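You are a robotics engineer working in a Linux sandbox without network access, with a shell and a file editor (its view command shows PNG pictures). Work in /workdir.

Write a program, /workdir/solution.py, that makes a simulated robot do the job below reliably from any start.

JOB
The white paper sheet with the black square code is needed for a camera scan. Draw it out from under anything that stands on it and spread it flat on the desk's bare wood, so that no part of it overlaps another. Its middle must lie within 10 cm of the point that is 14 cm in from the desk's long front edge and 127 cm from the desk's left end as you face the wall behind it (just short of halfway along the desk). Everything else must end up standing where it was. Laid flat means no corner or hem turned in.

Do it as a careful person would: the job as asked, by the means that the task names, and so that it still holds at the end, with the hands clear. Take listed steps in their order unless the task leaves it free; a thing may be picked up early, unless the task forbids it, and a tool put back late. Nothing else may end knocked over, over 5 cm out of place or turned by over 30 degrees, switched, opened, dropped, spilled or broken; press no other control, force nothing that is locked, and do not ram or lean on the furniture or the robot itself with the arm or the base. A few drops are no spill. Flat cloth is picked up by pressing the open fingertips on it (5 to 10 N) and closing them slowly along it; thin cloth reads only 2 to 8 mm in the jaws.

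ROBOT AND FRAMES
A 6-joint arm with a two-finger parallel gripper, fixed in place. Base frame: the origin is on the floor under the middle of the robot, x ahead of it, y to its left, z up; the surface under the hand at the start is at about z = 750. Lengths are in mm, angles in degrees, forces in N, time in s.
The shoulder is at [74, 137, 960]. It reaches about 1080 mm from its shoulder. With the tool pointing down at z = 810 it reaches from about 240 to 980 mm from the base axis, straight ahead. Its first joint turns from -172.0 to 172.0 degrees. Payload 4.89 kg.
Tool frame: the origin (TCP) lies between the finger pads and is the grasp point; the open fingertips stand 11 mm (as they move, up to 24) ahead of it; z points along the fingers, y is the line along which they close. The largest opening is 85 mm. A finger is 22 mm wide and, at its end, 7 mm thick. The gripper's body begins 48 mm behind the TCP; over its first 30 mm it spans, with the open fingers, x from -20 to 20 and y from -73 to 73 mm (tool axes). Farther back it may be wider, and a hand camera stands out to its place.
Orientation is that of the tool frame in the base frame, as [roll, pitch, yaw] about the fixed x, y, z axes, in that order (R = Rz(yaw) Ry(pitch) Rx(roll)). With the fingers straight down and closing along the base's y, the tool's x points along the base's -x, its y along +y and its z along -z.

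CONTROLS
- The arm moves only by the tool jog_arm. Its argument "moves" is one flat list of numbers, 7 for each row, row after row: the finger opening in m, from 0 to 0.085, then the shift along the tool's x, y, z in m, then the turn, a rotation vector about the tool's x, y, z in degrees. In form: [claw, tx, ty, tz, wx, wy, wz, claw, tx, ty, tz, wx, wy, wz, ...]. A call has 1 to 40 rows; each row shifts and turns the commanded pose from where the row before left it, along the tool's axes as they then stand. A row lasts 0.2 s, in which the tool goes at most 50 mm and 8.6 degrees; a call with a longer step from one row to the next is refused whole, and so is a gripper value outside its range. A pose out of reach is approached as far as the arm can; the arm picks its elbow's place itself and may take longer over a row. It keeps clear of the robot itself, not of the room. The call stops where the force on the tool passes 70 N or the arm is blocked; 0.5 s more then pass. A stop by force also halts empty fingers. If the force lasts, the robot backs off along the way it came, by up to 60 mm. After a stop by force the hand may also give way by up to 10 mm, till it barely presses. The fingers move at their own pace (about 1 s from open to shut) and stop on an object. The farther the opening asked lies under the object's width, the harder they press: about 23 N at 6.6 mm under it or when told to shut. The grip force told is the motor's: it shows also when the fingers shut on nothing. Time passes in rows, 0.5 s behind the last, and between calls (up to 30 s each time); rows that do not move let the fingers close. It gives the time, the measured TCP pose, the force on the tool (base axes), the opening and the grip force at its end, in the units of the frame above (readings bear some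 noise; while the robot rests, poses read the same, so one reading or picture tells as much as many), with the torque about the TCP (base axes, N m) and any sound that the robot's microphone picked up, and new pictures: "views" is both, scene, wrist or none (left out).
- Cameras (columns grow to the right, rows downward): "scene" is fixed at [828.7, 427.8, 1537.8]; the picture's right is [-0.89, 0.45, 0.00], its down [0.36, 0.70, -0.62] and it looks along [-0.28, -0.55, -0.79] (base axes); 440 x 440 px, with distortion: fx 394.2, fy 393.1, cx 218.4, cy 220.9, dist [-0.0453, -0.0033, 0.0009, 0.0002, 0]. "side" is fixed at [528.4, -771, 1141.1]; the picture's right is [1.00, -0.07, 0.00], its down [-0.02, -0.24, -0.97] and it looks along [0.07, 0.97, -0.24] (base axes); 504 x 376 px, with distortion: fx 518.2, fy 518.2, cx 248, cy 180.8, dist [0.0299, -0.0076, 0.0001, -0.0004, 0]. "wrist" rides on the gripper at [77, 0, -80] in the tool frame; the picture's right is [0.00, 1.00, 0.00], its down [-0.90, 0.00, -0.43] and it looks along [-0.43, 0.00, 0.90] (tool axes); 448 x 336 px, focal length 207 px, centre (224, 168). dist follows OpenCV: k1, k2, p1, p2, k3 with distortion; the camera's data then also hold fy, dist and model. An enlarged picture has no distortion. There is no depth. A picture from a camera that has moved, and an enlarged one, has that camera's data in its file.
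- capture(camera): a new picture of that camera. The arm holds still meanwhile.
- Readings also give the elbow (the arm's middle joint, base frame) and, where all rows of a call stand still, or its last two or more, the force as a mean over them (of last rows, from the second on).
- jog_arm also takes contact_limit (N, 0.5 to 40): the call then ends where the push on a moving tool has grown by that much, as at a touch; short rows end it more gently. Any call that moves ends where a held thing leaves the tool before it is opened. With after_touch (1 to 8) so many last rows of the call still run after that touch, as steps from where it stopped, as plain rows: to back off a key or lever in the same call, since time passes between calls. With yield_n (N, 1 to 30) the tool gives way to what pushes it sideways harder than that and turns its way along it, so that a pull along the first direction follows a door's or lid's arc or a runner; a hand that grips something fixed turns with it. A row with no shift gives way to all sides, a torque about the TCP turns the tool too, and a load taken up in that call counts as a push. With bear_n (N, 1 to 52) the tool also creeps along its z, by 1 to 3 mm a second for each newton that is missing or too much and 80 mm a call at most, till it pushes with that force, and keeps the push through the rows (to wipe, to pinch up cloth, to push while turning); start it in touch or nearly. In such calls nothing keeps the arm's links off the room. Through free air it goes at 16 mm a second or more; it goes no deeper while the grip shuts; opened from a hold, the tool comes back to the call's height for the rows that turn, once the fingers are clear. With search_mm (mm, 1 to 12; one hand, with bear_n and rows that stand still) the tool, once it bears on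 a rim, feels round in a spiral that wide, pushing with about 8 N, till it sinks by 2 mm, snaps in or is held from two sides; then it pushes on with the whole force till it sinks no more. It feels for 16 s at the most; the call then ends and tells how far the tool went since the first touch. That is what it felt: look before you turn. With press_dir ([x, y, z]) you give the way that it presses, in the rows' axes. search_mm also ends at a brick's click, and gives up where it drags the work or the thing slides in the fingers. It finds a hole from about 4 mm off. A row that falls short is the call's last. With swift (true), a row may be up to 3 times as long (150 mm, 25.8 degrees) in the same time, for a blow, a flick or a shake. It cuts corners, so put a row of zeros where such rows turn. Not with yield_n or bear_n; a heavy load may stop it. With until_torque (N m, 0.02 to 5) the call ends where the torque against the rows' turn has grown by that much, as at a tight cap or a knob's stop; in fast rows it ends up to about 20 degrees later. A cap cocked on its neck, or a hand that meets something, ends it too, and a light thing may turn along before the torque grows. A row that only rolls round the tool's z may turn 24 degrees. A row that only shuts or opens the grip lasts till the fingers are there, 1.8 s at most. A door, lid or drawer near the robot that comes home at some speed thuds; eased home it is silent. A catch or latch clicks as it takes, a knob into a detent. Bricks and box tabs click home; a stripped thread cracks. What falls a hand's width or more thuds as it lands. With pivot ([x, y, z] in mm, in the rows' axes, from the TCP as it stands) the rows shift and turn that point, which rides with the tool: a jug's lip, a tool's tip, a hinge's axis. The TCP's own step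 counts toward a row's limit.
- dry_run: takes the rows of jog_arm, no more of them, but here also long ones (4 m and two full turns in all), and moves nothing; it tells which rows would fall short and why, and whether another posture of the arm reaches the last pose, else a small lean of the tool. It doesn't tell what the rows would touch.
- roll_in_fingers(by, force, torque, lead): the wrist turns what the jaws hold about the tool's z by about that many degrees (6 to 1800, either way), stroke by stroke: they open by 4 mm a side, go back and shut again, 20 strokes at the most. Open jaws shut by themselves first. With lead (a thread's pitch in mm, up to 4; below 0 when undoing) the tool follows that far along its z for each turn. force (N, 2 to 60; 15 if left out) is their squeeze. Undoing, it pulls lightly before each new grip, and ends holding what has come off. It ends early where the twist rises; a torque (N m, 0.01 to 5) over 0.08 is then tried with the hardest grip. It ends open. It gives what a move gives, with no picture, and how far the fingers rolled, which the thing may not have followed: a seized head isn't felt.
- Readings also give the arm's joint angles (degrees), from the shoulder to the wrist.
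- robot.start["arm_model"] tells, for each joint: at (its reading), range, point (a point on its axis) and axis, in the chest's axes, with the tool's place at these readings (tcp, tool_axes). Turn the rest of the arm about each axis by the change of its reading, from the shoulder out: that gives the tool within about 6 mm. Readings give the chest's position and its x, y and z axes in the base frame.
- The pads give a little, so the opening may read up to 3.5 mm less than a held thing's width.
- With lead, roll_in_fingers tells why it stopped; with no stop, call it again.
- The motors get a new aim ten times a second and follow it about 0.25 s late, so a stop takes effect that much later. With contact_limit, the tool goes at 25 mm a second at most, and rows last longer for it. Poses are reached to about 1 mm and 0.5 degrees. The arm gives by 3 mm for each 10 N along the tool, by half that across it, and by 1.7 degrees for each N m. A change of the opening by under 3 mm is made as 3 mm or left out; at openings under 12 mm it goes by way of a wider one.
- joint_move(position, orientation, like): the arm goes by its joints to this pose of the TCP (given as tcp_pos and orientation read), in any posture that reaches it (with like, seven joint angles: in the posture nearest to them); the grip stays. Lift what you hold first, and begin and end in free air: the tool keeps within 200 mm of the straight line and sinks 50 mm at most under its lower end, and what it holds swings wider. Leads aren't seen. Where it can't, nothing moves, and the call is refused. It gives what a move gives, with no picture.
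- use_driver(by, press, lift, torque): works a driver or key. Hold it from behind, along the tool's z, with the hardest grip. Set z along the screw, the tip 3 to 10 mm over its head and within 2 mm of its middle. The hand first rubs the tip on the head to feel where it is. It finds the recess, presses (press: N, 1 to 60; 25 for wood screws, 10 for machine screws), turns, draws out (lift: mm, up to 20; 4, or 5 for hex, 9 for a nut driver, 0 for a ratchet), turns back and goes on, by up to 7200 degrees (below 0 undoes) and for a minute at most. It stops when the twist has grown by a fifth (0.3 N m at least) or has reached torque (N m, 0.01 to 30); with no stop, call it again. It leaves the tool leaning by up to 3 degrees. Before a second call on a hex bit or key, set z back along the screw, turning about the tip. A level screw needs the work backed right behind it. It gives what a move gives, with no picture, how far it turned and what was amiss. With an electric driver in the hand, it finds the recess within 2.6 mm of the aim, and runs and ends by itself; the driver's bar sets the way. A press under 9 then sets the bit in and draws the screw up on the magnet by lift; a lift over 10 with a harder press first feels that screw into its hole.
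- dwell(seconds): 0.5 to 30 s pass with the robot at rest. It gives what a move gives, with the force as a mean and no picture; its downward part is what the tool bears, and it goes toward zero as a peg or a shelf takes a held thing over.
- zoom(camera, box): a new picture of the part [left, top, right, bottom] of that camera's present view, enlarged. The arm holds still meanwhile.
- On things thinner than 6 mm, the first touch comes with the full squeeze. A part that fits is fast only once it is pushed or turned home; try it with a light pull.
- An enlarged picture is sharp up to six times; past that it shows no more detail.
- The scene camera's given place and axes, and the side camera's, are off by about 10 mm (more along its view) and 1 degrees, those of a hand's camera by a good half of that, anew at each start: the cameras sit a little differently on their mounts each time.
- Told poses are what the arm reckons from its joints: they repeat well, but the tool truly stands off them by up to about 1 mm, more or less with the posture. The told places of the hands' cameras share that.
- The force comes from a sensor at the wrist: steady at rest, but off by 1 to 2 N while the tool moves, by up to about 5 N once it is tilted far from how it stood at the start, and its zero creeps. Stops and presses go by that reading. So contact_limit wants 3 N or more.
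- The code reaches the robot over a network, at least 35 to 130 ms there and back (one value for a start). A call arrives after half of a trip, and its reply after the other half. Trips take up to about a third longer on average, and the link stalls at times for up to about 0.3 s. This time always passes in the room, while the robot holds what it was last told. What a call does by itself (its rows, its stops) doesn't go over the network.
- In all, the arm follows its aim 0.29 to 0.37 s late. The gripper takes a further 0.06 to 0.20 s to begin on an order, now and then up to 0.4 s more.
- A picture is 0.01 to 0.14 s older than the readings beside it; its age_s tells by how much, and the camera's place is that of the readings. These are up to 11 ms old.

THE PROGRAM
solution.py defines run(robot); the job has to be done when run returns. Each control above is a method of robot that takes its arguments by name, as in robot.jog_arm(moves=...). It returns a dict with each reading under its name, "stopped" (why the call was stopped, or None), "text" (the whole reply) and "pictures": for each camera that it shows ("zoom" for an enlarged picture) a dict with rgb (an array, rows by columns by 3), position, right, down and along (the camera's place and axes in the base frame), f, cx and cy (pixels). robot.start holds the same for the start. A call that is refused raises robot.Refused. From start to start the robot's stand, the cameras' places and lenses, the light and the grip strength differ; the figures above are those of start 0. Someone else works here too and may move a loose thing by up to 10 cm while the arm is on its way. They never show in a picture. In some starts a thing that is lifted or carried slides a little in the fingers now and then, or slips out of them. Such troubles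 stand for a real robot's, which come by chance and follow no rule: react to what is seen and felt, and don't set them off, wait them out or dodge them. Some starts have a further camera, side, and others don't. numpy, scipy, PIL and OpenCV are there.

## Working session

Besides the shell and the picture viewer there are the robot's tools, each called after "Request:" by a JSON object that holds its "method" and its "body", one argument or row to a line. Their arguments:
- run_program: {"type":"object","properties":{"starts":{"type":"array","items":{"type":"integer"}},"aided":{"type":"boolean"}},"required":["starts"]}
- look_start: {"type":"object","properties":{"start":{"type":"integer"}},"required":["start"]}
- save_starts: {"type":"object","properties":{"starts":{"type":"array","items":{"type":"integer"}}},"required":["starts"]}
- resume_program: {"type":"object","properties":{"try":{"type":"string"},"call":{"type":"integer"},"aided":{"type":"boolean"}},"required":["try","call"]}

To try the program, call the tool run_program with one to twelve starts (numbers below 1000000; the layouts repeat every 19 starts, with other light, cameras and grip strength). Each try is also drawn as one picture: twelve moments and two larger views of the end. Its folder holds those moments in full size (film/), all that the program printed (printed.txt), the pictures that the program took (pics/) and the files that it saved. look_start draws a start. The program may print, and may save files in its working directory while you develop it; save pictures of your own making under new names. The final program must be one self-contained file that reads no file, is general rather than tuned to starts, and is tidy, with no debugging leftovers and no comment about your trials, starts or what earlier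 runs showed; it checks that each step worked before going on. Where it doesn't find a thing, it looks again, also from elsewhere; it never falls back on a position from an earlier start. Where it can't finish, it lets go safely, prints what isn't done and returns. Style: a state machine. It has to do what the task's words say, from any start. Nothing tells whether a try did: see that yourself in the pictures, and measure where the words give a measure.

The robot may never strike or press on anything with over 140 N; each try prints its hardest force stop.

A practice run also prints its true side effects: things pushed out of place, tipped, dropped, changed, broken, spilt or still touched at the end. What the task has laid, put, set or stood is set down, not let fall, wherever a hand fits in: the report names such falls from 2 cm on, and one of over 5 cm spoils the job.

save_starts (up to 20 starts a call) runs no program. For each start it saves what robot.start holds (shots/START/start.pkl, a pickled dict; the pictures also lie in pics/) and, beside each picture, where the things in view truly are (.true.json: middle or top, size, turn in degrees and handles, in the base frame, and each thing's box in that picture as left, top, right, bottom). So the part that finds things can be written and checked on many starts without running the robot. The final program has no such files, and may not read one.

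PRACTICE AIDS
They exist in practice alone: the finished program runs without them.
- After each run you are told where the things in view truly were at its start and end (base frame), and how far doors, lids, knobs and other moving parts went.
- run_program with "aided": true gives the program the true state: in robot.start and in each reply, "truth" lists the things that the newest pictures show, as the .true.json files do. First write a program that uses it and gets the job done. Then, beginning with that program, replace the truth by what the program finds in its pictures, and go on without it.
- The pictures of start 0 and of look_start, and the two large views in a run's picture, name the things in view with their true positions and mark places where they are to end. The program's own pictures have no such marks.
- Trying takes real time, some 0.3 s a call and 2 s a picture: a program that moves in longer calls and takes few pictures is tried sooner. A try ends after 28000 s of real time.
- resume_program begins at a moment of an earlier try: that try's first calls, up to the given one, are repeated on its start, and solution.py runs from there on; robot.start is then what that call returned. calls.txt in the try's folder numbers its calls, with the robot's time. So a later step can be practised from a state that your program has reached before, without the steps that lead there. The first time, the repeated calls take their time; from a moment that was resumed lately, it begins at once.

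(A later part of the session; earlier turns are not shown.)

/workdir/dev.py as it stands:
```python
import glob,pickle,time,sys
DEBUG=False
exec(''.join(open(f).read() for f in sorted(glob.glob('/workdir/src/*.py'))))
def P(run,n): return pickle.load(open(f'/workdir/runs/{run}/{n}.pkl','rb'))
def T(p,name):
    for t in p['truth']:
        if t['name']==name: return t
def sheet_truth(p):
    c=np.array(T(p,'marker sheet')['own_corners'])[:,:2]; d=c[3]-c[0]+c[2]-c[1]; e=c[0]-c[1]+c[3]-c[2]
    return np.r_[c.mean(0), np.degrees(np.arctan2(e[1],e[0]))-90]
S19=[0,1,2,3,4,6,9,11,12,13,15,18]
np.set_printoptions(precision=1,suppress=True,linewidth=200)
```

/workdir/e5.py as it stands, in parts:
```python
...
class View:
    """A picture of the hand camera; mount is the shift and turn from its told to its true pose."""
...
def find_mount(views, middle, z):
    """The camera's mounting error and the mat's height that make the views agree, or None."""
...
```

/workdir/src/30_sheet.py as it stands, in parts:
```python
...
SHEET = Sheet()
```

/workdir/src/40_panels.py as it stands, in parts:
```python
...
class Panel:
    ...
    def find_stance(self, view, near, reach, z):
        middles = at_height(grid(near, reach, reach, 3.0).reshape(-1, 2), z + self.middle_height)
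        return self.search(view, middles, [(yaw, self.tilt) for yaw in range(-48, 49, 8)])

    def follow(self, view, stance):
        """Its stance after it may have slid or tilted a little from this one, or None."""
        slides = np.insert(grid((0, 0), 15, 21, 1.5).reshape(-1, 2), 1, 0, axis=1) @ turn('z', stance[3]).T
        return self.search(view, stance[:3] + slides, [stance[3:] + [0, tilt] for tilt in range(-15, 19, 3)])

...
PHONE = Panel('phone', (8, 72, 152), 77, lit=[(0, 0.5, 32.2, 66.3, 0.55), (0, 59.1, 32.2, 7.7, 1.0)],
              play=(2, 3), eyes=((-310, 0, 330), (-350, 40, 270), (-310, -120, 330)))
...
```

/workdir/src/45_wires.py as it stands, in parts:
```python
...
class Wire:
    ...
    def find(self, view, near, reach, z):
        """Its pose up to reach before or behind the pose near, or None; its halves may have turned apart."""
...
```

Request:
{"method": "run_program", "body": {
  "starts": [20001,21056,22111,23166,24221,25276]
}}

```text
start 20001: the program ran to its end; ended at 542 s after 308 calls; force stops 0; side effects: none; picture: runs/093_start20001/film.png
truly, at the start (base frame, mm): marker sheet middle [917.0, -37.0, 753.0], its own corners [[877.0, 140.0, 753.0], [763.0, -134.0, 753.0], [957.0, -215.0, 753.0], [1071.0, 59.0, 754.0]], 100% lying open; desk front strip top [600.0, -420.0, 750.0], turned -90.0 degrees; propeller nut middle [659.0, 297.0, 907.0], turned -90.0 degrees; aisle side heavy motor middle [659.0, 297.0, 860.0], turned to -0.0 degrees (shut 0.0, open 360.0); usb stick middle [844.0, 194.0, 758.0], turned -4.0 degrees; outer whip aerial middle [961.0, 107.0, 877.0], turned to -0.0 degrees (shut 0.0, open 75.0); inner whip aerial middle [962.0, 31.0, 875.0], turned to -0.0 degrees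 (shut 0.0, open 75.0); receiver search button middle [936.0, 10.0, 811.0], slid to -0.0 (shut 0.0, open 1.0); video receiver middle [938.0, 72.0, 793.0], turned -89.0 degrees; receiver channel button middle [927.0, 10.0, 784.0], slid to -0.0 (shut 0.0, open 1.0)
truly, at the end (base frame, mm): marker sheet middle [612.0, -129.0, 750.0], its own corners [[506.0, 19.0, 753.0], [508.0, -278.0, 750.0], [718.0, -277.0, 750.0], [716.0, 20.0, 750.0]], 100% lying open; desk front strip top [600.0, -420.0, 750.0], turned -90.0 degrees; lock nut middle [856.0, -206.0, 877.0], turned -90.0 degrees; aisle side propeller middle [850.0, -190.0, 870.0], turned -90.0 degrees; aisle side small motor middle [856.0, -206.0, 857.0], turned to 0.0 degrees (shut 0.0, open 360.0); phone middle [938.0, -66.0, 828.0], turned -92.0 degrees; inner whip aerial middle [968.0, 34.0, 874.0], turned to -0.3 degrees (shut 0.0, open 75.0); receiver power button middle [946.0, 14.0, 825.0], slid to -0.0 (shut 0.0, open 1.0); receiver search button middle [942.0, 14.0, 811.0], slid to -0.0 (shut 0.0, open 1.0); receiver band button middle [937.0, 14.0, 798.0], slid to -0.0 (shut 0.0, open 1.0); receiver channel button middle [933.0, 14.0, 784.0], slid to -0.0 (shut 0.0, open 1.0); propeller nut middle [1034.0, -36.0, 911.0], turned -90.0 degrees; outer whip aerial middle [967.0, 111.0, 877.0], turned to -0.3 degrees (shut 0.0, open 75.0); receiver record button middle [929.0, 14.0, 770.0], slid to -0.0 (shut 0.0, open 1.0); cream flight battery middle [983.0, -191.0, 881.0], turned -90.0 degrees; phone stand middle [974.0, -68.0, 785.0], turned to 43.9 degrees (shut 0.0, open 44.0)
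truly, parts that move: aisle side heavy motor turns from 0 (shut) to 360 (open) degrees: -0 at the start, -0 to -0 on the way, -0 at the end; outer whip aerial turns from 0 (shut) to 75 (open) degrees: -0 at the start, -0.3 to -0 on the way, -0.3 at the end; inner whip aerial turns from 0 (shut) to 75 (open) degrees: -0 at the start, -0.3 to -0 on the way, -0.3 at the end; receiver search button slides from 0 (shut) to 1 (open) mm: -0 at the start, -0 to -0 on the way, -0 at the end; receiver channel button slides from 0 (shut) to 1 (open) mm: -0 at the start, -0 to -0 on the way, -0 at the end; aisle side small motor turns from 0 (shut) to 360 (open) degrees: 0 at the start, 0 to 0 on the way, 0 at the end; battery strap turns from 0 (shut) to 150 (open) degrees: -0 at the start, -0 to -0 on the way, -0 at the end; outer small motor turns from 0 (shut) to 360 (open) degrees: -0 at the start, -0 to -0 on the way, 0 at the end
Setback in calibrating the hand camera: it found no way there; nothing moved.
The phone has slipped; taking a new hold.
Done: the sheet lies flat in its place and the other things are back where they were.

start 21056: the program ran to its end; ended at 485 s after 280 calls; force stops 0; side effects: none; picture: runs/093_start21056/film.png
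truly, at the start (base frame, mm): marker sheet middle [917.0, -37.0, 753.0], its own corners [[877.0, 140.0, 753.0], [763.0, -134.0, 753.0], [957.0, -215.0, 753.0], [1071.0, 60.0, 754.0]], 100% lying open; desk front strip top [600.0, -420.0, 750.0], turned -90.0 degrees
truly, at the end (base frame, mm): marker sheet middle [616.0, -126.0, 750.0], its own corners [[510.0, 22.0, 753.0], [512.0, -275.0, 750.0], [722.0, -274.0, 750.0], [719.0, 23.0, 750.0]], 100% lying open; desk front strip top [600.0, -420.0, 750.0], turned -90.0 degrees; lock nut middle [856.0, -206.0, 877.0], turned -90.0 degrees; aisle side propeller middle [850.0, -190.0, 870.0], turned -90.0 degrees; aisle side small motor middle [856.0, -206.0, 857.0], turned to -0.0 degrees (shut 0.0, open 360.0); phone middle [937.0, -68.0, 828.0], turned -93.0 degrees; inner whip aerial middle [967.0, 29.0, 874.0], turned to -0.3 degrees (shut 0.0, open 75.0); receiver power button middle [945.0, 9.0, 825.0], slid to -0.0 (shut 0.0, open 1.0); receiver search button middle [941.0, 8.0, 811.0], slid to -0.0 (shut 0.0, open 1.0); receiver band button middle [937.0, 8.0, 798.0], slid to -0.0 (shut 0.0, open 1.0); receiver channel button middle [933.0, 8.0, 784.0], slid to -0.0 (shut 0.0, open 1.0); propeller nut middle [1034.0, -36.0, 911.0], turned -90.0 degrees; outer whip aerial middle [966.0, 106.0, 877.0], turned to -0.3 degrees (shut 0.0, open 75.0); receiver record button middle [929.0, 8.0, 770.0], slid to -0.0 (shut 0.0, open 1.0); phone stand middle [972.0, -70.0, 784.0], turned to 44.0 degrees (shut 0.0, open 44.0); cream flight battery middle [983.0, -190.0, 881.0], turned -90.0 degrees
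truly, parts that move: aisle side small motor turns from 0 (shut) to 360 (open) degrees: 0 at the start, 0 to 0 on the way, -0 at the end; battery strap turns from 0 (shut) to 150 (open) degrees: -0 at the start, -0 to -0 on the way, -0 at the end; inner whip aerial turns from 0 (shut) to 75 (open) degrees: -0 at the start, -0.3 to -0 on the way, -0.3 at the end; phone stand turns from 0 (shut) to 44 (open) degrees: 44 at the start, 43.6 to 44 on the way, 44 at the end; outer small motor turns from 0 (shut) to 360 (open) degrees: -0 at the start, -0 to -0 on the way, -0 at the end; receiver power button slides from 0 (shut) to 1 (open) mm: -0 at the start, -0 to -0 on the way, -0 at the end; receiver search button slides from 0 (shut) to 1 (open) mm: -0 at the start, -0 to -0 on the way, -0 at the end; receiver band button slides from 0 (shut) to 1 (open) mm: -0 at the start, -0 to -0 on the way, -0 at the end
Done: the sheet lies flat in its place and the other things are back where they were.

start 22111: the program ran to its end; ended at 459 s after 271 calls; force stops 0; side effects: none; picture: runs/093_start22111/film.png
truly, at the start (base frame, mm): marker sheet middle [917.0, 13.0, 753.0], its own corners [[877.0, 190.0, 753.0], [763.0, -84.0, 753.0], [957.0, -165.0, 753.0], [1071.0, 110.0, 754.0]], 100% lying open; desk front strip top [600.0, -370.0, 750.0], turned -90.0 degrees; aisle side propeller middle [851.0, -140.0, 870.0], turned -90.0 degrees
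truly, at the end (base frame, mm): marker sheet middle [615.0, -77.0, 751.0], its own corners [[511.0, 71.0, 750.0], [510.0, -226.0, 750.0], [720.0, -226.0, 750.0], [721.0, 71.0, 750.0]], 100% lying open; desk front strip top [600.0, -370.0, 750.0], turned -90.0 degrees; lock nut middle [856.0, -156.0, 877.0], turned -90.0 degrees; aisle side propeller middle [850.0, -140.0, 870.0], turned -90.0 degrees; aisle side small motor middle [856.0, -156.0, 857.0], turned to 0.0 degrees (shut 0.0, open 360.0); phone middle [939.0, -17.0, 828.0], turned -93.0 degrees; inner whip aerial middle [967.0, 86.0, 874.0], turned to -0.3 degrees (shut 0.0, open 75.0); receiver power button middle [944.0, 66.0, 825.0], slid to -0.0 (shut 0.0, open 1.0); receiver search button middle [940.0, 66.0, 811.0], slid to -0.0 (shut 0.0, open 1.0); receiver band button middle [936.0, 67.0, 798.0], slid to -0.0 (shut 0.0, open 1.0); receiver channel button middle [931.0, 67.0, 784.0], slid to -0.0 (shut 0.0, open 1.0); propeller nut middle [1034.0, 14.0, 911.0], turned -90.0 degrees; outer whip aerial middle [968.0, 163.0, 877.0], turned to -0.3 degrees (shut 0.0, open 75.0); receiver record button middle [927.0, 67.0, 770.0], slid to -0.0 (shut 0.0, open 1.0); cream flight battery middle [983.0, -140.0, 881.0], turned -90.0 degrees; phone stand middle [975.0, -18.0, 784.0], turned to 44.0 degrees (shut 0.0, open 44.0)
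truly, parts that move: aisle side small motor turns from 0 (shut) to 360 (open) degrees: 0 at the start, 0 to 0 on the way, 0 at the end; battery strap turns from 0 (shut) to 150 (open) degrees: -0 at the start, -0 to -0 on the way, -0 at the end; receiver power button slides from 0 (shut) to 1 (open) mm: -0 at the start, -0 to -0 on the way, -0 at the end; receiver band button slides from 0 (shut) to 1 (open) mm: -0 at the start, -0 to -0 on the way, -0 at the end; inner whip aerial turns from 0 (shut) to 75 (open) degrees: -0 at the start, -0.3 to -0 on the way, -0.3 at the end; phone stand turns from 0 (shut) to 44 (open) degrees: 44 at the start, 43.5 to 44 on the way, 44 at the end; receiver channel button slides from 0 (shut) to 1 (open) mm: -0 at the start, -0 to -0 on the way, -0 at the end; outer small motor turns from 0 (shut) to 360 (open) degrees: -0 at the start, -0 to -0 on the way, 0 at the end
Done: the sheet lies flat in its place and the other things are back where they were.

start 23166: the program ran to its end; ended at 531 s after 295 calls; force stops 0; side effects: none; picture: runs/093_start23166/film.png
truly, at the start (base frame, mm): marker sheet middle [917.0, 13.0, 753.0], its own corners [[877.0, 190.0, 753.0], [763.0, -84.0, 753.0], [957.0, -165.0, 753.0], [1071.0, 109.0, 754.0]], 100% lying open; desk front strip top [600.0, -370.0, 750.0], turned -90.0 degrees; lock nut middle [857.0, -156.0, 877.0], turned -90.0 degrees; aisle side propeller middle [851.0, -140.0, 870.0], turned -90.0 degrees; aisle side small motor middle [857.0, -156.0, 857.0], turned to 0.0 degrees (shut 0.0, open 360.0)
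truly, at the end (base frame, mm): marker sheet middle [615.0, -82.0, 750.0], its own corners [[510.0, 66.0, 750.0], [510.0, -231.0, 750.0], [720.0, -231.0, 750.0], [720.0, 66.0, 750.0]], 100% lying open; desk front strip top [600.0, -370.0, 750.0], turned -90.0 degrees; lock nut middle [856.0, -156.0, 877.0], turned -90.0 degrees; aisle side propeller middle [850.0, -140.0, 870.0], turned -90.0 degrees; aisle side small motor middle [856.0, -156.0, 857.0], turned to -0.0 degrees (shut 0.0, open 360.0); phone middle [935.0, -17.0, 828.0], turned -93.0 degrees; inner whip aerial middle [969.0, 76.0, 874.0], turned to -0.3 degrees (shut 0.0, open 75.0); receiver power button middle [947.0, 55.0, 825.0], slid to -0.0 (shut 0.0, open 1.0); receiver search button middle [943.0, 54.0, 811.0], slid to -0.0 (shut 0.0, open 1.0); receiver band button middle [939.0, 54.0, 798.0], slid to -0.0 (shut 0.0, open 1.0); receiver channel button middle [935.0, 54.0, 784.0], slid to -0.0 (shut 0.0, open 1.0); outer whip aerial middle [965.0, 153.0, 877.0], turned to -0.4 degrees (shut 0.0, open 75.0); propeller nut middle [1034.0, 14.0, 911.0], turned -90.0 degrees; receiver record button middle [931.0, 54.0, 770.0], slid to -0.0 (shut 0.0, open 1.0); phone stand middle [971.0, -19.0, 785.0], turned to 43.8 degrees (shut 0.0, open 44.0); cream flight battery middle [983.0, -141.0, 881.0], turned -90.0 degrees
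truly, parts that move: aisle side small motor turns from 0 (shut) to 360 (open) degrees: 0 at the start, 0 to 0 on the way, -0 at the end; battery strap turns from 0 (shut) to 150 (open) degrees: -0 at the start, -0 to -0 on the way, -0 at the end; receiver power button slides from 0 (shut) to 1 (open) mm: -0 at the start, -0 to -0 on the way, -0 at the end; receiver search button slides from 0 (shut) to 1 (open) mm: -0 at the start, -0 to -0 on the way, -0 at the end; receiver band button slides from 0 (shut) to 1 (open) mm: -0 at the start, -0 to -0 on the way, -0 at the end; inner whip aerial turns from 0 (shut) to 75 (open) degrees: -0 at the start, -0.3 to -0 on the way, -0.3 at the end; phone stand turns from 0 (shut) to 44 (open) degrees: 44 at the start, 43.6 to 44 on the way, 43.8 at the end; receiver channel button slides from 0 (shut) to 1 (open) mm: -0 at the start, -0 to -0 on the way, -0 at the end
Done: the sheet lies flat in its place and the other things are back where they were.

start 24221: the program ran to its end; ended at 506 s after 301 calls; force stops 0; side effects: none; picture: runs/093_start24221/film.png
truly, at the start (base frame, mm): marker sheet middle [917.0, -37.0, 753.0], its own corners [[877.0, 140.0, 753.0], [763.0, -134.0, 753.0], [957.0, -215.0, 753.0], [1071.0, 60.0, 754.0]], 100% lying open; desk front strip top [600.0, -420.0, 750.0], turned -90.0 degrees; lock nut middle [857.0, -206.0, 877.0], turned -90.0 degrees; aisle side propeller middle [851.0, -190.0, 870.0], turned -90.0 degrees; aisle side small motor middle [857.0, -206.0, 857.0], turned to 0.0 degrees (shut 0.0, open 360.0)
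truly, at the end (base frame, mm): marker sheet middle [615.0, -122.0, 750.0], its own corners [[510.0, 26.0, 750.0], [510.0, -271.0, 750.0], [720.0, -271.0, 750.0], [720.0, 26.0, 750.0]], 100% lying open; desk front strip top [600.0, -420.0, 750.0], turned -90.0 degrees; lock nut middle [856.0, -206.0, 877.0], turned -90.0 degrees; aisle side propeller middle [850.0, -190.0, 870.0], turned -90.0 degrees; aisle side small motor middle [856.0, -206.0, 857.0], turned to 0.0 degrees (shut 0.0, open 360.0); phone middle [940.0, -68.0, 828.0], turned -93.0 degrees; inner whip aerial middle [964.0, 31.0, 874.0], turned to -0.3 degrees (shut 0.0, open 75.0); receiver power button middle [942.0, 10.0, 825.0], slid to -0.0 (shut 0.0, open 1.0); receiver search button middle [937.0, 10.0, 811.0], slid to -0.0 (shut 0.0, open 1.0); receiver band button middle [933.0, 10.0, 798.0], slid to -0.0 (shut 0.0, open 1.0); receiver channel button middle [929.0, 10.0, 784.0], slid to -0.0 (shut 0.0, open 1.0); propeller nut middle [1034.0, -36.0, 911.0], turned -90.0 degrees; outer whip aerial middle [963.0, 107.0, 877.0], turned to -0.3 degrees (shut 0.0, open 75.0); receiver record button middle [925.0, 10.0, 770.0], slid to -0.0 (shut 0.0, open 1.0); cream flight battery middle [983.0, -190.0, 881.0], turned -90.0 degrees; video receiver middle [940.0, 72.0, 793.0], turned -89.0 degrees
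truly, parts that move: aisle side small motor turns from 0 (shut) to 360 (open) degrees: 0 at the start, 0 to 0 on the way, 0 at the end; battery strap turns from 0 (shut) to 150 (open) degrees: -0 at the start, -0 to -0 on the way, -0 at the end; inner whip aerial turns from 0 (shut) to 75 (open) degrees: -0 at the start, -0.3 to -0 on the way, -0.3 at the end; phone stand turns from 0 (shut) to 44 (open) degrees: 44 at the start, 43.6 to 44 on the way, 43.6 at the end; outer small motor turns from 0 (shut) to 360 (open) degrees: -0 at the start, -0 to -0 on the way, 0 at the end; receiver power button slides from 0 (shut) to 1 (open) mm: -0 at the start, -0 to -0 on the way, -0 at the end; receiver search button slides from 0 (shut) to 1 (open) mm: -0 at the start, -0 to -0 on the way, -0 at the end; receiver band button slides from 0 (shut) to 1 (open) mm: -0 at the start, -0 to -0 on the way, -0 at the end
Done: the sheet lies flat in its place and the other things are back where they were.

start 25276: the program ran to its end; ended at 355 s after 247 calls; force stops 0; side effects: phone was pushed out of place; picture: runs/093_start25276/film.png
truly, at the start (base frame, mm): marker sheet middle [917.0, 63.0, 753.0], its own corners [[877.0, 240.0, 753.0], [763.0, -34.0, 753.0], [957.0, -115.0, 753.0], [1071.0, 159.0, 754.0]], 100% lying open; desk front strip top [600.0, -320.0, 750.0], turned -90.0 degrees; propeller nut middle [659.0, 397.0, 907.0], turned -90.0 degrees; lock nut middle [857.0, -106.0, 877.0], turned -90.0 degrees; aisle side propeller middle [851.0, -90.0, 870.0], turned -90.0 degrees; aisle side small motor middle [857.0, -106.0, 857.0], turned to 0.0 degrees (shut 0.0, open 360.0); aisle side heavy motor middle [659.0, 397.0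, 860.0], turned to -0.0 degrees (shut 0.0, open 360.0); inner whip aerial middle [962.0, 131.0, 875.0], turned to -0.0 degrees (shut 0.0, open 75.0); phone middle [930.0, 24.0, 828.0], turned -93.0 degrees; outer whip aerial middle [961.0, 207.0, 877.0], turned to -0.0 degrees (shut 0.0, open 75.0); video receiver middle [938.0, 172.0, 793.0], turned -89.0 degrees; usb stick middle [844.0, 294.0, 758.0], turned -4.0 degrees; propeller nut middle [1035.0, 64.0, 911.0], turned -90.0 degrees; phone stand middle [965.0, 22.0, 784.0], turned to 44.0 degrees (shut 0.0, open 44.0); inner heavy motor middle [1035.0, 64.0, 864.0], turned to -0.0 degrees (shut 0.0, open 360.0)
truly, at the end (base frame, mm): marker sheet middle [917.0, 63.0, 753.0], its own corners [[877.0, 240.0, 753.0], [763.0, -34.0, 753.0], [957.0, -115.0, 753.0], [1071.0, 159.0, 754.0]], 100% lying open; desk front strip top [600.0, -320.0, 750.0], turned -90.0 degrees; lock nut middle [866.0, -100.0, 877.0], turned -93.0 degrees; aisle side propeller middle [861.0, -84.0, 870.0], turned -93.0 degrees; aisle side small motor middle [866.0, -100.0, 857.0], turned to 0.0 degrees (shut 0.0, open 360.0); battery strap middle [1016.0, -137.0, 901.0], turned to -0.0 degrees (shut 0.0, open 150.0); cream flight battery middle [994.0, -92.0, 881.0], turned -93.0 degrees; phone middle [991.0, 20.0, 828.0], turned -93.0 degrees; propeller nut middle [1035.0, 64.0, 911.0], turned -90.0 degrees; long-legged drone middle [1023.0, -136.0, 828.0], turned -93.0 degrees; lock nut middle [958.0, -283.0, 877.0], turned -93.0 degrees; outer propeller middle [946.0, -293.0, 870.0], turned -93.0 degrees; inner whip aerial middle [977.0, 134.0, 875.0], turned to -0.2 degrees (shut 0.0, open 75.0); outer small motor middle [958.0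, -283.0, 857.0], turned to 0.0 degrees (shut 0.0, open 360.0); inner heavy motor middle [1035.0, 64.0, 864.0], turned to -0.0 degrees (shut 0.0, open 360.0); desk mat middle [984.0, -28.0, 751.0], turned -88.0 degrees
truly, parts that move: aisle side small motor turns from 0 (shut) to 360 (open) degrees: 0 at the start, 0 to 0 on the way, 0 at the end; aisle side heavy motor turns from 0 (shut) to 360 (open) degrees: -0 at the start, -0 to -0 on the way, -0 at the end; inner whip aerial turns from 0 (shut) to 75 (open) degrees: -0 at the start, -0.2 to -0 on the way, -0.2 at the end; outer whip aerial turns from 0 (shut) to 75 (open) degrees: -0 at the start, -0.1 to -0 on the way, -0.1 at the end; phone stand turns from 0 (shut) to 44 (open) degrees: 44 at the start, 43.9 to 44 on the way, 44 at the end; inner heavy motor turns from 0 (shut) to 360 (open) degrees: -0 at the start, -0 to -0 on the way, -0 at the end; battery strap turns from 0 (shut) to 150 (open) degrees: -0 at the start, -0 to -0 on the way, -0 at the end; outer small motor turns from 0 (shut) to 360 (open) degrees: -0 at the start, -0 to -0 on the way, 0 at the end
The phone has slipped; taking a new hold.
The phone has slipped; taking a new hold.
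The phone has slipped; taking a new hold.
The phone has slipped; taking a new hold.
The phone has slipped; taking a new hold.
The phone has slipped; taking a new hold.
Setback in setting the phone aside: the hand was stopped near [978.  20. 812.].
The phone has slipped; taking a new hold.
Setback in setting the phone aside: the phone is not in sight.
Setback in setting the phone aside: the phone is not in sight.
Setback in setting the phone aside: the phone is not in sight.
Setback in setting the phone aside: the phone is not in sight.
Setback in setting the phone aside: the phone is not in sight.
Setback in putting the phone back: the phone is not in sight.
Setback in putting the phone back: the phone is not in sight.
Setback in putting the phone back: the phone is not in sight.
Setback in putting the phone back: the phone is not in sight.
Setback in putting the phone back: the phone is not in sight.
Setback in putting the phone back: the phone is not in sight.
Not done: setting the phone aside (the phone is not in sight).
Not done: drawing the sheet out (it needs setting the phone aside).
Not done: finding the wires on the sheet (it needs drawing the sheet out).
Not done: putting the wires back (it needs finding the wires on the sheet).
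Not done: working the sheet from under the receiver (it needs drawing the sheet out).
Not done: laying the sheet flat in its place (it needs working the sheet from under the receiver).
Not done: putting the phone back (the phone is not in sight).
```

View /workdir/runs/093_start25276/film.png

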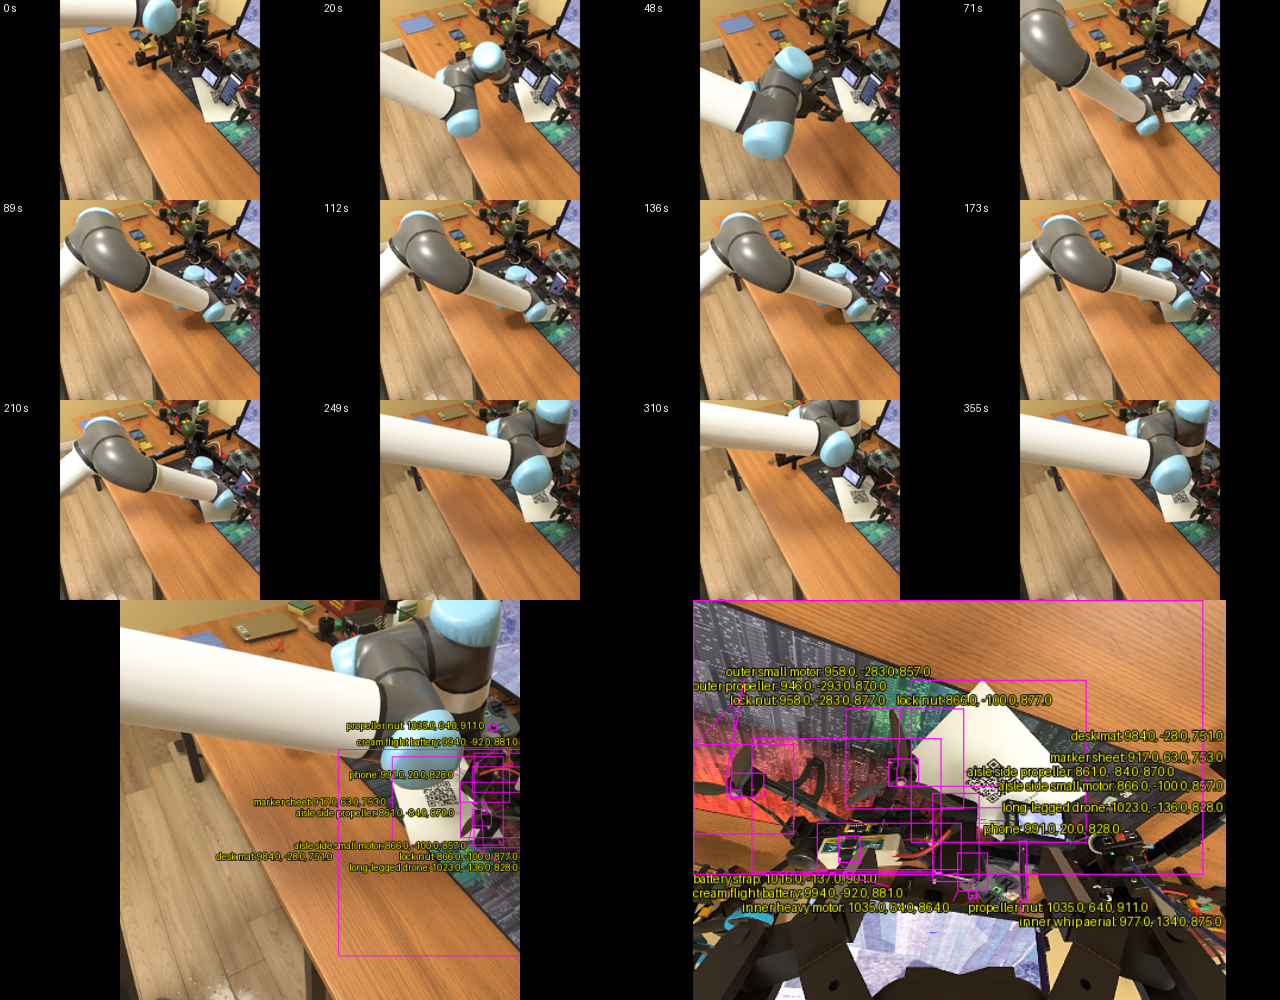

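```bash
cd /workdir; sed -n 279,325p src/70_job.py; ls runs/093_start25276/pics | grep png | tr '\n' ' '; cat sp.py; sed -n 30,140p runs/093_start25276/calls.txt | awk '{printf "%s:%s:%s ", $1,$2,substr($4,1,3)}'
```

```text
    def hold_and_carry(self, pose, outward):
        hand, hold = self.hand, None
        middle = self.z + PHONE.middle_height
        try:
            hand.creep(*self.phone_stance(pose))
            hand.grip(PHONE_GRIP)
            hold = Hold(hand, PHONE, np.r_[pose[:2], middle, pose[2], PHONE.tilt])
            for halt in self.phone_route(pose, outward):
                before = hand.tcp
                arrived = hold.bring(halt, middle + PHONE_LIFT, CARRY_TILT)
                held = hold.watch()
                if not arrived and hold.stance()[2] > middle + PHONE_LIFT / 2:
                    print('The phone has touched something; taking a new hold.')
                    self.bumps += 1
                    back = (before - hand.tcp) * [1, 1, 0]
                    hand.shift(back * 10 / max(np.linalg.norm(back), 10))
                    hold.watch()
                    break
                if not (arrived and held) or hold.has_slid():
                    print('The phone has slipped; taking a new hold.')
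                    break
        finally:
            if hold is not None:
                self.set_down(hold)
            hand.grip(OPEN)
            hand.shift(-80 * hand.axes[:, 2])

    def set_down(self, hold):
        """Lowers the held phone, clear of the mat's edge, until its lower edge is seen to be on the ground."""
        for limit in (3.0, 5.0, 8.0):
            pose = self.seen[PHONE] = hold.stance()[[0, 1, 3]]
            if not hold.gripped():
                return
            foot = self.depth(place(pose, (-14, 0)))
            if abs(foot) < 14:
                pose[:2] = self.near(pose, (np.copysign(14, foot) - foot, 0))[:2]
            standing = self.ground(place(pose, (-14, 0))) + PHONE.middle_height
            hold.bring(pose, standing + 7, LANDING_TILT)
            self.hand.lower(16, 2.0, limit)
            hold.watch()
            *_, z, _, tilt = hold.stance()
            if z < standing + 4 and abs(tilt - LANDING_TILT) < 3:
                return

    # ---- the sheet

    def draw_sheet(self):
000_scene.png 000_side.png 000_wrist.png 002_wrist.png 006_zoom.png 011_zoom.png 013_zoom.png 016_zoom.png 018_zoom.png 021_wrist.png 023_zoom.png 026_zoom.png 028_zoom.png 030_zoom.png 033_zoom.png 035_zoom.png 040_zoom.png 042_zoom.png 046_wrist.png 048_wrist.png 052_wrist.png 055_wrist.png 061_zoom.png 063_zoom.png 066_zoom.png 070_wrist.png 072_wrist.png 076_wrist.png 082_zoom.png 084_zoom.png 087_zoom.png 091_wrist.png 093_wrist.png 097_wrist.png 103_zoom.png 105_zoom.png 107_zoom.png 111_wrist.png 113_wrist.png 116_wrist.png 122_zoom.png 124_zoom.png 127_zoom.png 130_wrist.png 133_wrist.png 136_wrist.png 142_zoom.png 144_zoom.png 146_zoom.png 150_wrist.png 152_wrist.png 155_wrist.png 161_zoom.png 163_zoom.png 165_zoom.png 172_zoom.png 174_zoom.png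 176_zoom.png 180_wrist.png 182_wrist.png 185_wrist.png 188_wrist.png 194_zoom.png 199_zoom.png 201_zoom.png 203_zoom.png 205_zoom.png 207_zoom.png 210_zoom.png 212_zoom.png 214_zoom.png 216_zoom.png 219_zoom.png 221_zoom.png 223_zoom.png 225_zoom.png 227_zoom.png 230_zoom.png 232_zoom.png 242_zoom.png 244_zoom.png 246_zoom.png 248_zoom.png 250_zoom.png 253_zoom.png 255_zoom.png 257_zoom.png 259_zoom.png 261_zoom.png 263_zoom.png 266_zoom.png 268_zoom.png 270_zoom.png 272_zoom.png 274_zoom.png 276_zoom.png 279_zoom.png 281_zoom.png 283_zoom.png """sp.py out cols scale run:n,n (numbers of the run's pics folder)"""
import sys,glob,numpy as np,cv2
from PIL import Image
out,cols,sc=sys.argv[1],int(sys.argv[2]),float(sys.argv[3]); ims=[]
for a in sys.argv[4:]:
    r,ns=a.split(':')
    for n in ns.split(','):
        im=cv2.resize(np.array(Image.open(glob.glob(f'/workdir/runs/{r}/pics/{int(n):03d}_*.png')[0]).convert('RGB')),None,fx=sc,fy=sc,interpolation=cv2.INTER_CUBIC)
        cv2.putText(im,f'{r[-7:]}:{n}',(5,15),0,0.5,(255,255,0),1); ims.append(im)
h=max(i.shape[0] for i in ims); w=max(i.shape[1] for i in ims); rows=(len(ims)+cols-1)//cols
o=np.zeros((rows*h,cols*w,3),np.uint8)
for k,i in enumerate(ims): o[k//cols*h:k//cols*h+i.shape[0],k%cols*w:k%cols*w+i.shape[1]]=i
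Image.fromarray(o).save(out); print(o.shape)
30:44.2:jog 31:48.0:joi 32:50.1:jog 33:50.2:zoo 34:52.5:jog 35:52.6:zoo 36:58.8:jog 37:60.1:jog 38:60.2:cap 39:61.6:jog 40:61.6:cap 41:62.8:jog 42:64.0:jog 43:64.1:cap 44:65.3:jog 45:67.2:jog 46:67.3:cap 47:68.7:jog 48:70.6:jog 49:72.1:jog 50:73.0:jog 51:73.1:zoo 52:74.9:jog 53:75.0:zoo 54:77.3:jog 55:77.4:zoo 56:83.5:jog 57:84.8:jog 58:84.9:cap 59:86.3:jog 60:86.4:cap 61:87.6:jog 62:89.2:jog 63:89.3:cap 64:90.7:jog 65:92.6:jog 66:94.3:jog 67:95.2:jog 68:95.2:zoo 69:97.0:jog 70:97.1:zoo 71:99.7:jog 72:99.7:zoo 73:105.9:jog 74:107.2:jog 75:107.3:cap 76:108.7:jog 77:108.8:cap 78:110.2:jog 79:112.1:jog 80:112.2:cap 81:113.6:jog 82:115.5:jog 83:117.2:jog 84:118.1:jog 85:118.2:zoo 86:120.0:jog 87:120.0:zoo 88:122.4:jog 89:122.5:zoo 90:128.7:jog 91:130.0:jog 92:130.1:cap 93:131.6:jog 94:131.6:cap 95:132.8:jog 96:134.2:jog 97:134.3:cap 98:135.5:jog 99:137.4:jog 100:139.1:jog 101:140.0:jog 102:140.1:zoo 103:141.9:jog 104:141.9:zoo 105:144.3:jog 106:144.4:zoo 107:150.6:jog 108:151.8:jog 109:151.9:cap 110:153.3:jog 111:153.4:cap 112:154.8:jog 113:156.0:jog 114:156.1:cap 115:157.6:jog 116:159.5:jog 117:161.2:jog 118:162.1:jog 119:162.1:zoo 120:163.9:jog 121:163.9:zoo 122:166.3:jog 123:166.4:zoo 124:172.6:jog 125:173.9:jog 126:173.9:cap 127:175.3:jog 128:175.4:cap 129:176.6:jog 130:178.3:jog 131:178.3:cap 132:179.7:jog 133:181.7:jog 134:183.3:jog 135:184.2:jog 136:184.3:zoo 137:186.0:jog 138:186.1:zoo 139:188.5:jog 140:188.6:zoo 
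```

```bash
cd /workdir; python sp.py pics/w.png 4 0.9 093_start25276:46,48,52,55,70,72,76,91,93,97,111,113; cat > t32.py <<'E'
from dev import *
import json,os
from PIL import Image
run=sys.argv[1]
def V(n,m=np.zeros(6)):
    f=glob.glob(f'/workdir/runs/{run}/pics/{n:03d}_*.json')[0]
    d=json.load(open(f)); d['rgb']=np.array(Image.open(f[:-4]+'png').convert('RGB')); return View(d,m)
ns=sorted(int(os.path.basename(f)[:3]) for f in glob.glob(f'/workdir/runs/{run}/pics/*_zoom.png'))
ws=sorted(int(os.path.basename(f)[:3]) for f in glob.glob(f'/workdir/runs/{run}/pics/*_wrist.png'))
sheet=SHEET.find(V(2),np.array([800.,0]),250,750); print(sheet)
mount,z=find_mount([V(n) for n in ns[:5]],np.r_[sheet[:2],750],750); print(mount,z)
pose=None
for n in sorted(ns[7:]+ws[3:]):
    if n>int(sys.argv[2]): break
    v=V(n,mount)
    if n in ns:
        p=PHONE.find_stance(v,sheet if pose is None else pose,110,z)
        if p is not None: pose=p
        print(n,'zoom',p)
    else:
        p=PHONE.follow(v,pose); 
        if p is not None: pose=p
        print(n,'  held',p,'eye',v.told_eye,'pitch',round(float(np.degrees(np.arcsin(v.told_axes[2,2]))),1), None if p is None else p[:3]-v.eye)
E
python t32.py 093_start25276 200
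```

```text
(906, 1612, 3)
[924.2  55.5 -23. ]
[ -1.2  -0.4 -18.5   0.4   0.6  -0.2] 753.6194139240824
28 zoom [928.4  23.4 830.2  -2.8  77.7]
30 zoom [928.6  22.3 829.8  -2.8  77.5]
33 zoom None
35 zoom [929.2  23.3 829.6  -2.9  77.5]
40 zoom [929.3  23.5 828.5  -3.   77.8]
42 zoom [930.7  23.6 828.   -3.1  76.6]
46   held [928.9  23.5 828.4  -2.7  77.1] eye [867.7  26.  898.6] pitch -37.3 [ 75.6  -4.4 -81.8]
48   held [937.5  22.9 828.5  -3.1  77.7] eye [872.7  26.7 906.8] pitch -35.3 [ 79.6  -5.8 -89.3]
52   held [940.5  22.4 828.1  -5.3  77.5] eye [868.5  26.3 909.9] pitch -32.1 [ 87.4  -6.  -92. ]
55   held [940.3  22.8 828.8  -6.5  81.2] eye [863.4  26.5 905.9] pitch -28.5 [ 92.8  -5.8 -86.3]
61 zoom [944.3  22.2 828.9  -5.9  78.4]
63 zoom [945.   22.3 828.9  -5.9  78.3]
66 zoom [945.7  22.5 828.4  -5.5  77.1]
70   held [944.8  22.  828.4  -5.7  77. ] eye [881.5  27.7 899. ] pitch -37.6 [ 77.5  -8.2 -82.2]
72   held [952.4  21.5 828.1  -6.5  77.3] eye [885.6  28.4 906.6] pitch -35.5 [ 81.4  -9.7 -89.5]
76   held [952.7  21.5 828.9  -6.4  80.7] eye [880.7  28.5 904.7] pitch -31.9 [ 87.2  -9.8 -85.9]
82 zoom [955.2  21.1 829.4  -6.1  78.6]
84 zoom [955.3  20.9 829.4  -6.4  78.5]
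87 zoom [957.2  20.4 828.4  -6.6  77. ]
91   held [956.9  20.9 828.3  -6.4  77.1] eye [894.6  27.9 898.4] pitch -37.4 [ 76.4  -9.8 -81.7]
93   held [963.7  19.4 828.   -6.5  76.6] eye [897.1  26.5 905.2] pitch -35.5 [ 81.1  -9.9 -88.3]
97   held [964.5  19.7 828.9  -5.7  80.8] eye [892.   27.8 900.8] pitch -31.1 [ 87.9 -11.  -81.8]
103 zoom [966.4  20.2 829.2  -9.9  78.6]
105 zoom [966.3  20.  829.1  -9.8  78.6]
107 zoom [968.6  19.8 828.3  -9.6  76.8]
111   held [967.8  19.  828.2 -10.   76.8] eye [905.7  29.7 898.2] pitch -37.4 [ 76.1 -14.4 -81.5]
113   held [971.2  18.7 831.2 -10.7  76.9] eye [906.9  29.4 900.4] pitch -36.4 [ 78.5 -14.3 -80.5]
116   held [969.6  19.9 832.4  -9.5  82.1] eye [901.4  32.1 896.3] pitch -32.1 [ 83.2 -16.1 -74. ]
122 zoom [973.6  19.1 829.3 -11.7  78.7]
124 zoom [973.6  19.3 829.2 -11.7  78.4]
127 zoom [976.2  18.8 828.1 -11.5  77.1]
130   held [975.5  19.  828.3 -11.2  76.9] eye [913.5  31.  898.4] pitch -37.4 [ 75.9 -16.  -81.7]
133   held [978.4  18.8 832.6 -10.1  77.8] eye [914.5  31.1 901.3] pitch -36.1 [ 78.1 -16.3 -79.9]
136   held [977.8  19.2 832.4 -10.2  79.5] eye [911.9  32.2 899. ] pitch -34.4 [ 80.4 -17.1 -77.4]
142 zoom [980.1  19.2 829.  -11.   78.6]
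144 zoom [978.9  19.3 829.3 -11.8  78.8]
146 zoom [981.3  18.9 828.2 -11.2  76.8]
150   held [981.3  19.3 828.9 -11.6  77.1] eye [918.2  31.  898.1] pitch -37.4 [ 77.  -15.7 -80.8]
152   held [983.1  19.2 831.7  -9.7  77.6] eye [918.5  31.5 899.8] pitch -36.4 [ 78.7 -16.3 -79.4]
155   held [982.1  19.5 829.5 -10.4  81.2] eye [913.7  32.7 893.5] pitch -32.9 [ 83.2 -17.3 -74.4]
161 zoom [985.1  18.5 829.4 -12.5  78.8]
163 zoom [983.8  18.6 830.  -12.6  79.5]
165 zoom [987.6  17.9 828.2 -12.3  77.4]
172 zoom [986.4  18.2 828.9 -12.2  78.1]
174 zoom [985.3  18.4 829.4 -12.4  79. ]
176 zoom [987.   18.1 828.4 -12.5  77.2]
180   held [987.4  17.4 828.6 -11.7  77.8] eye [923.9  30.8 898.8] pitch -37.2 [ 77.4 -17.7 -81.7]
182   held None eye [924.2  30.5 898.5] pitch -36.5 None
185   held None eye [922.5  33.4 900.8] pitch -34.0 None
188   held None eye [921.6  33.1 895.4] pitch -33.7 None
194 zoom None
199 zoom None
```

View /workdir/pics/w.png

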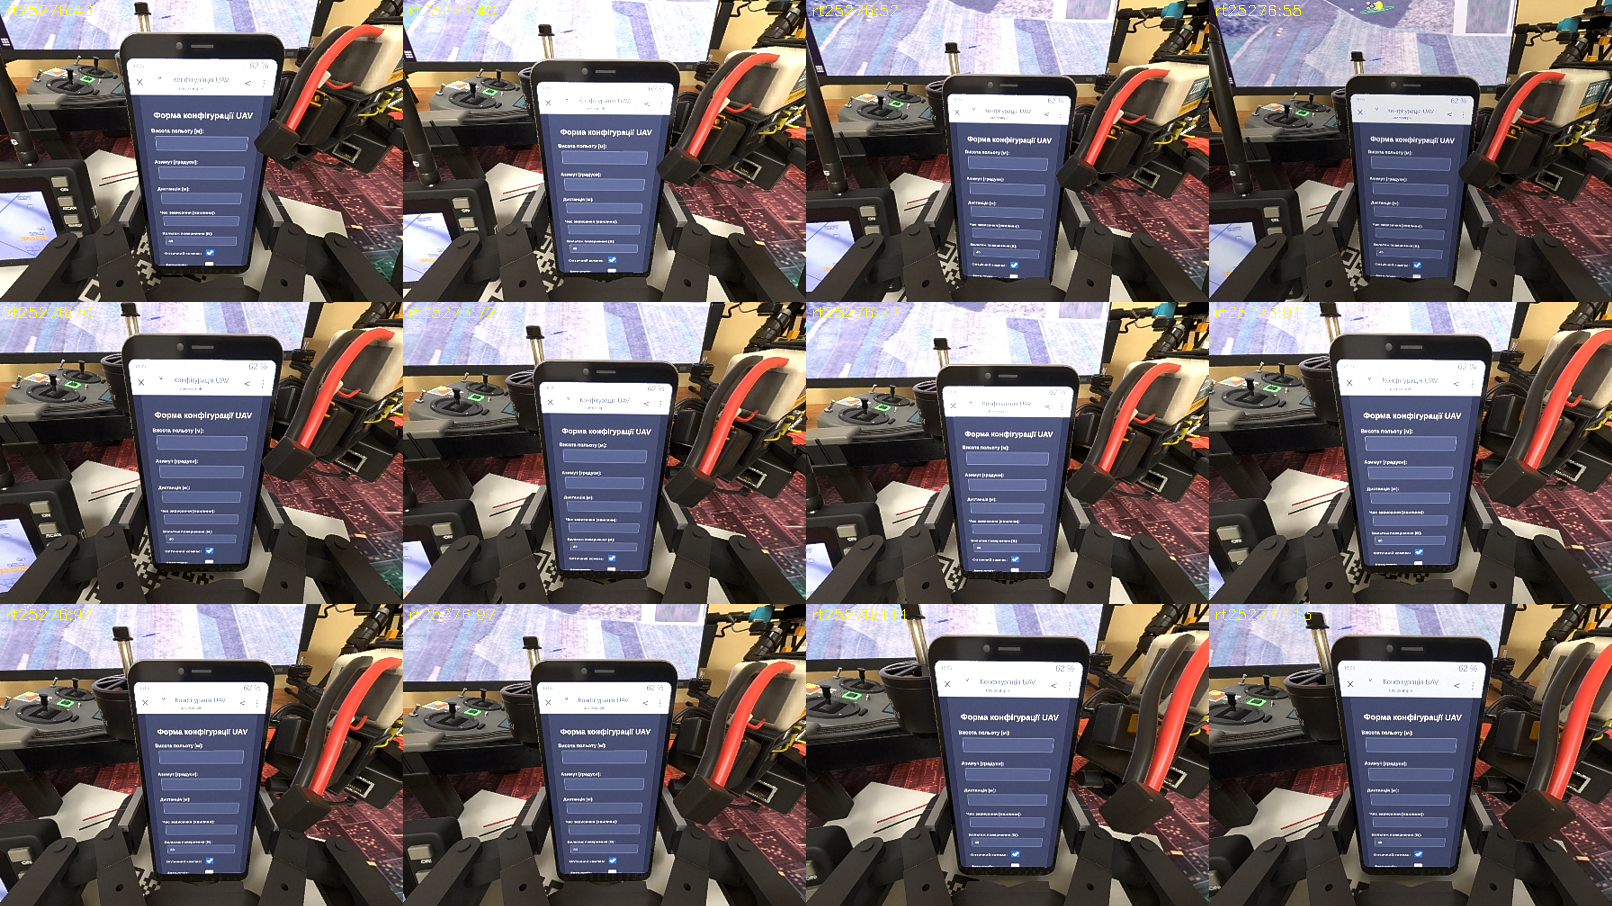

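```bash
cd /workdir; for r in 091_start10496 093_start20001; do echo $r; python t32.py $r 175 | grep -v None | cut -c1-110; done
```

```text
091_start10496
[911.    4.8 -22. ]
[ 5.2  4.2  8.4 -0.1  0.3  0.7] 753.2538420118899
28 zoom [927.6 -26.1 830.1  -3.3  77.8]
30 zoom [927.4 -27.6 829.7  -3.3  77.5]
35 zoom [927.1 -26.3 830.3  -3.3  77.7]
40 zoom [927.8 -26.  828.6  -3.6  78.2]
42 zoom [929.7 -26.2 828.   -3.5  77.1]
46   held [929.7 -26.  827.6  -3.   76.5] eye [865.1 -21.7 900.5] pitch -37.3 [ 60.8   1.2 -64.5]
48   held [934.  -26.3 835.3  -3.2  79. ] eye [866.8 -21.9 907.2] pitch -34.7 [ 63.    1.1 -63.7]
50   held [932.  -18.  837.8  -3.   79.3] eye [865.2 -13.2 909.7] pitch -34.8 [ 62.6   0.7 -63.7]
53   held [932.1 -12.  836.9  -3.   79.3] eye [865.7   2.1 908.7] pitch -34.8 [ 62.2  -8.6 -63.6]
093_start20001
[912.2 -36.4 -22.7]
[ 3.7  1.8 -6.6 -0.1 -0.4 -0.3] 753.608033648036
30 zoom [926.5 -74.5 830.3  -2.7  77.4]
32 zoom [926.8 -76.1 830.5  -2.8  77.2]
37 zoom [926.8 -74.9 830.3  -3.1  77.4]
42 zoom [926.2 -75.6 828.9  -2.9  77.7]
45 zoom [927.9 -75.8 828.7  -3.   77.1]
49   held [928.1 -74.9 828.7  -2.7  76.6] eye [862.7 -71.6 901.1] pitch -37.4 [ 71.9   0.  -75. ]
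51   held [933.7 -76.6 837.5  -2.1  78.4] eye [865.9 -72.6 907.7] pitch -35.5 [ 74.4  -0.6 -72.6]
53   held [938.3 -70.2 836.9  -1.9  79. ] eye [861.5 -61.2 906.8] pitch -34.7 [ 83.5  -5.6 -72.2]
```

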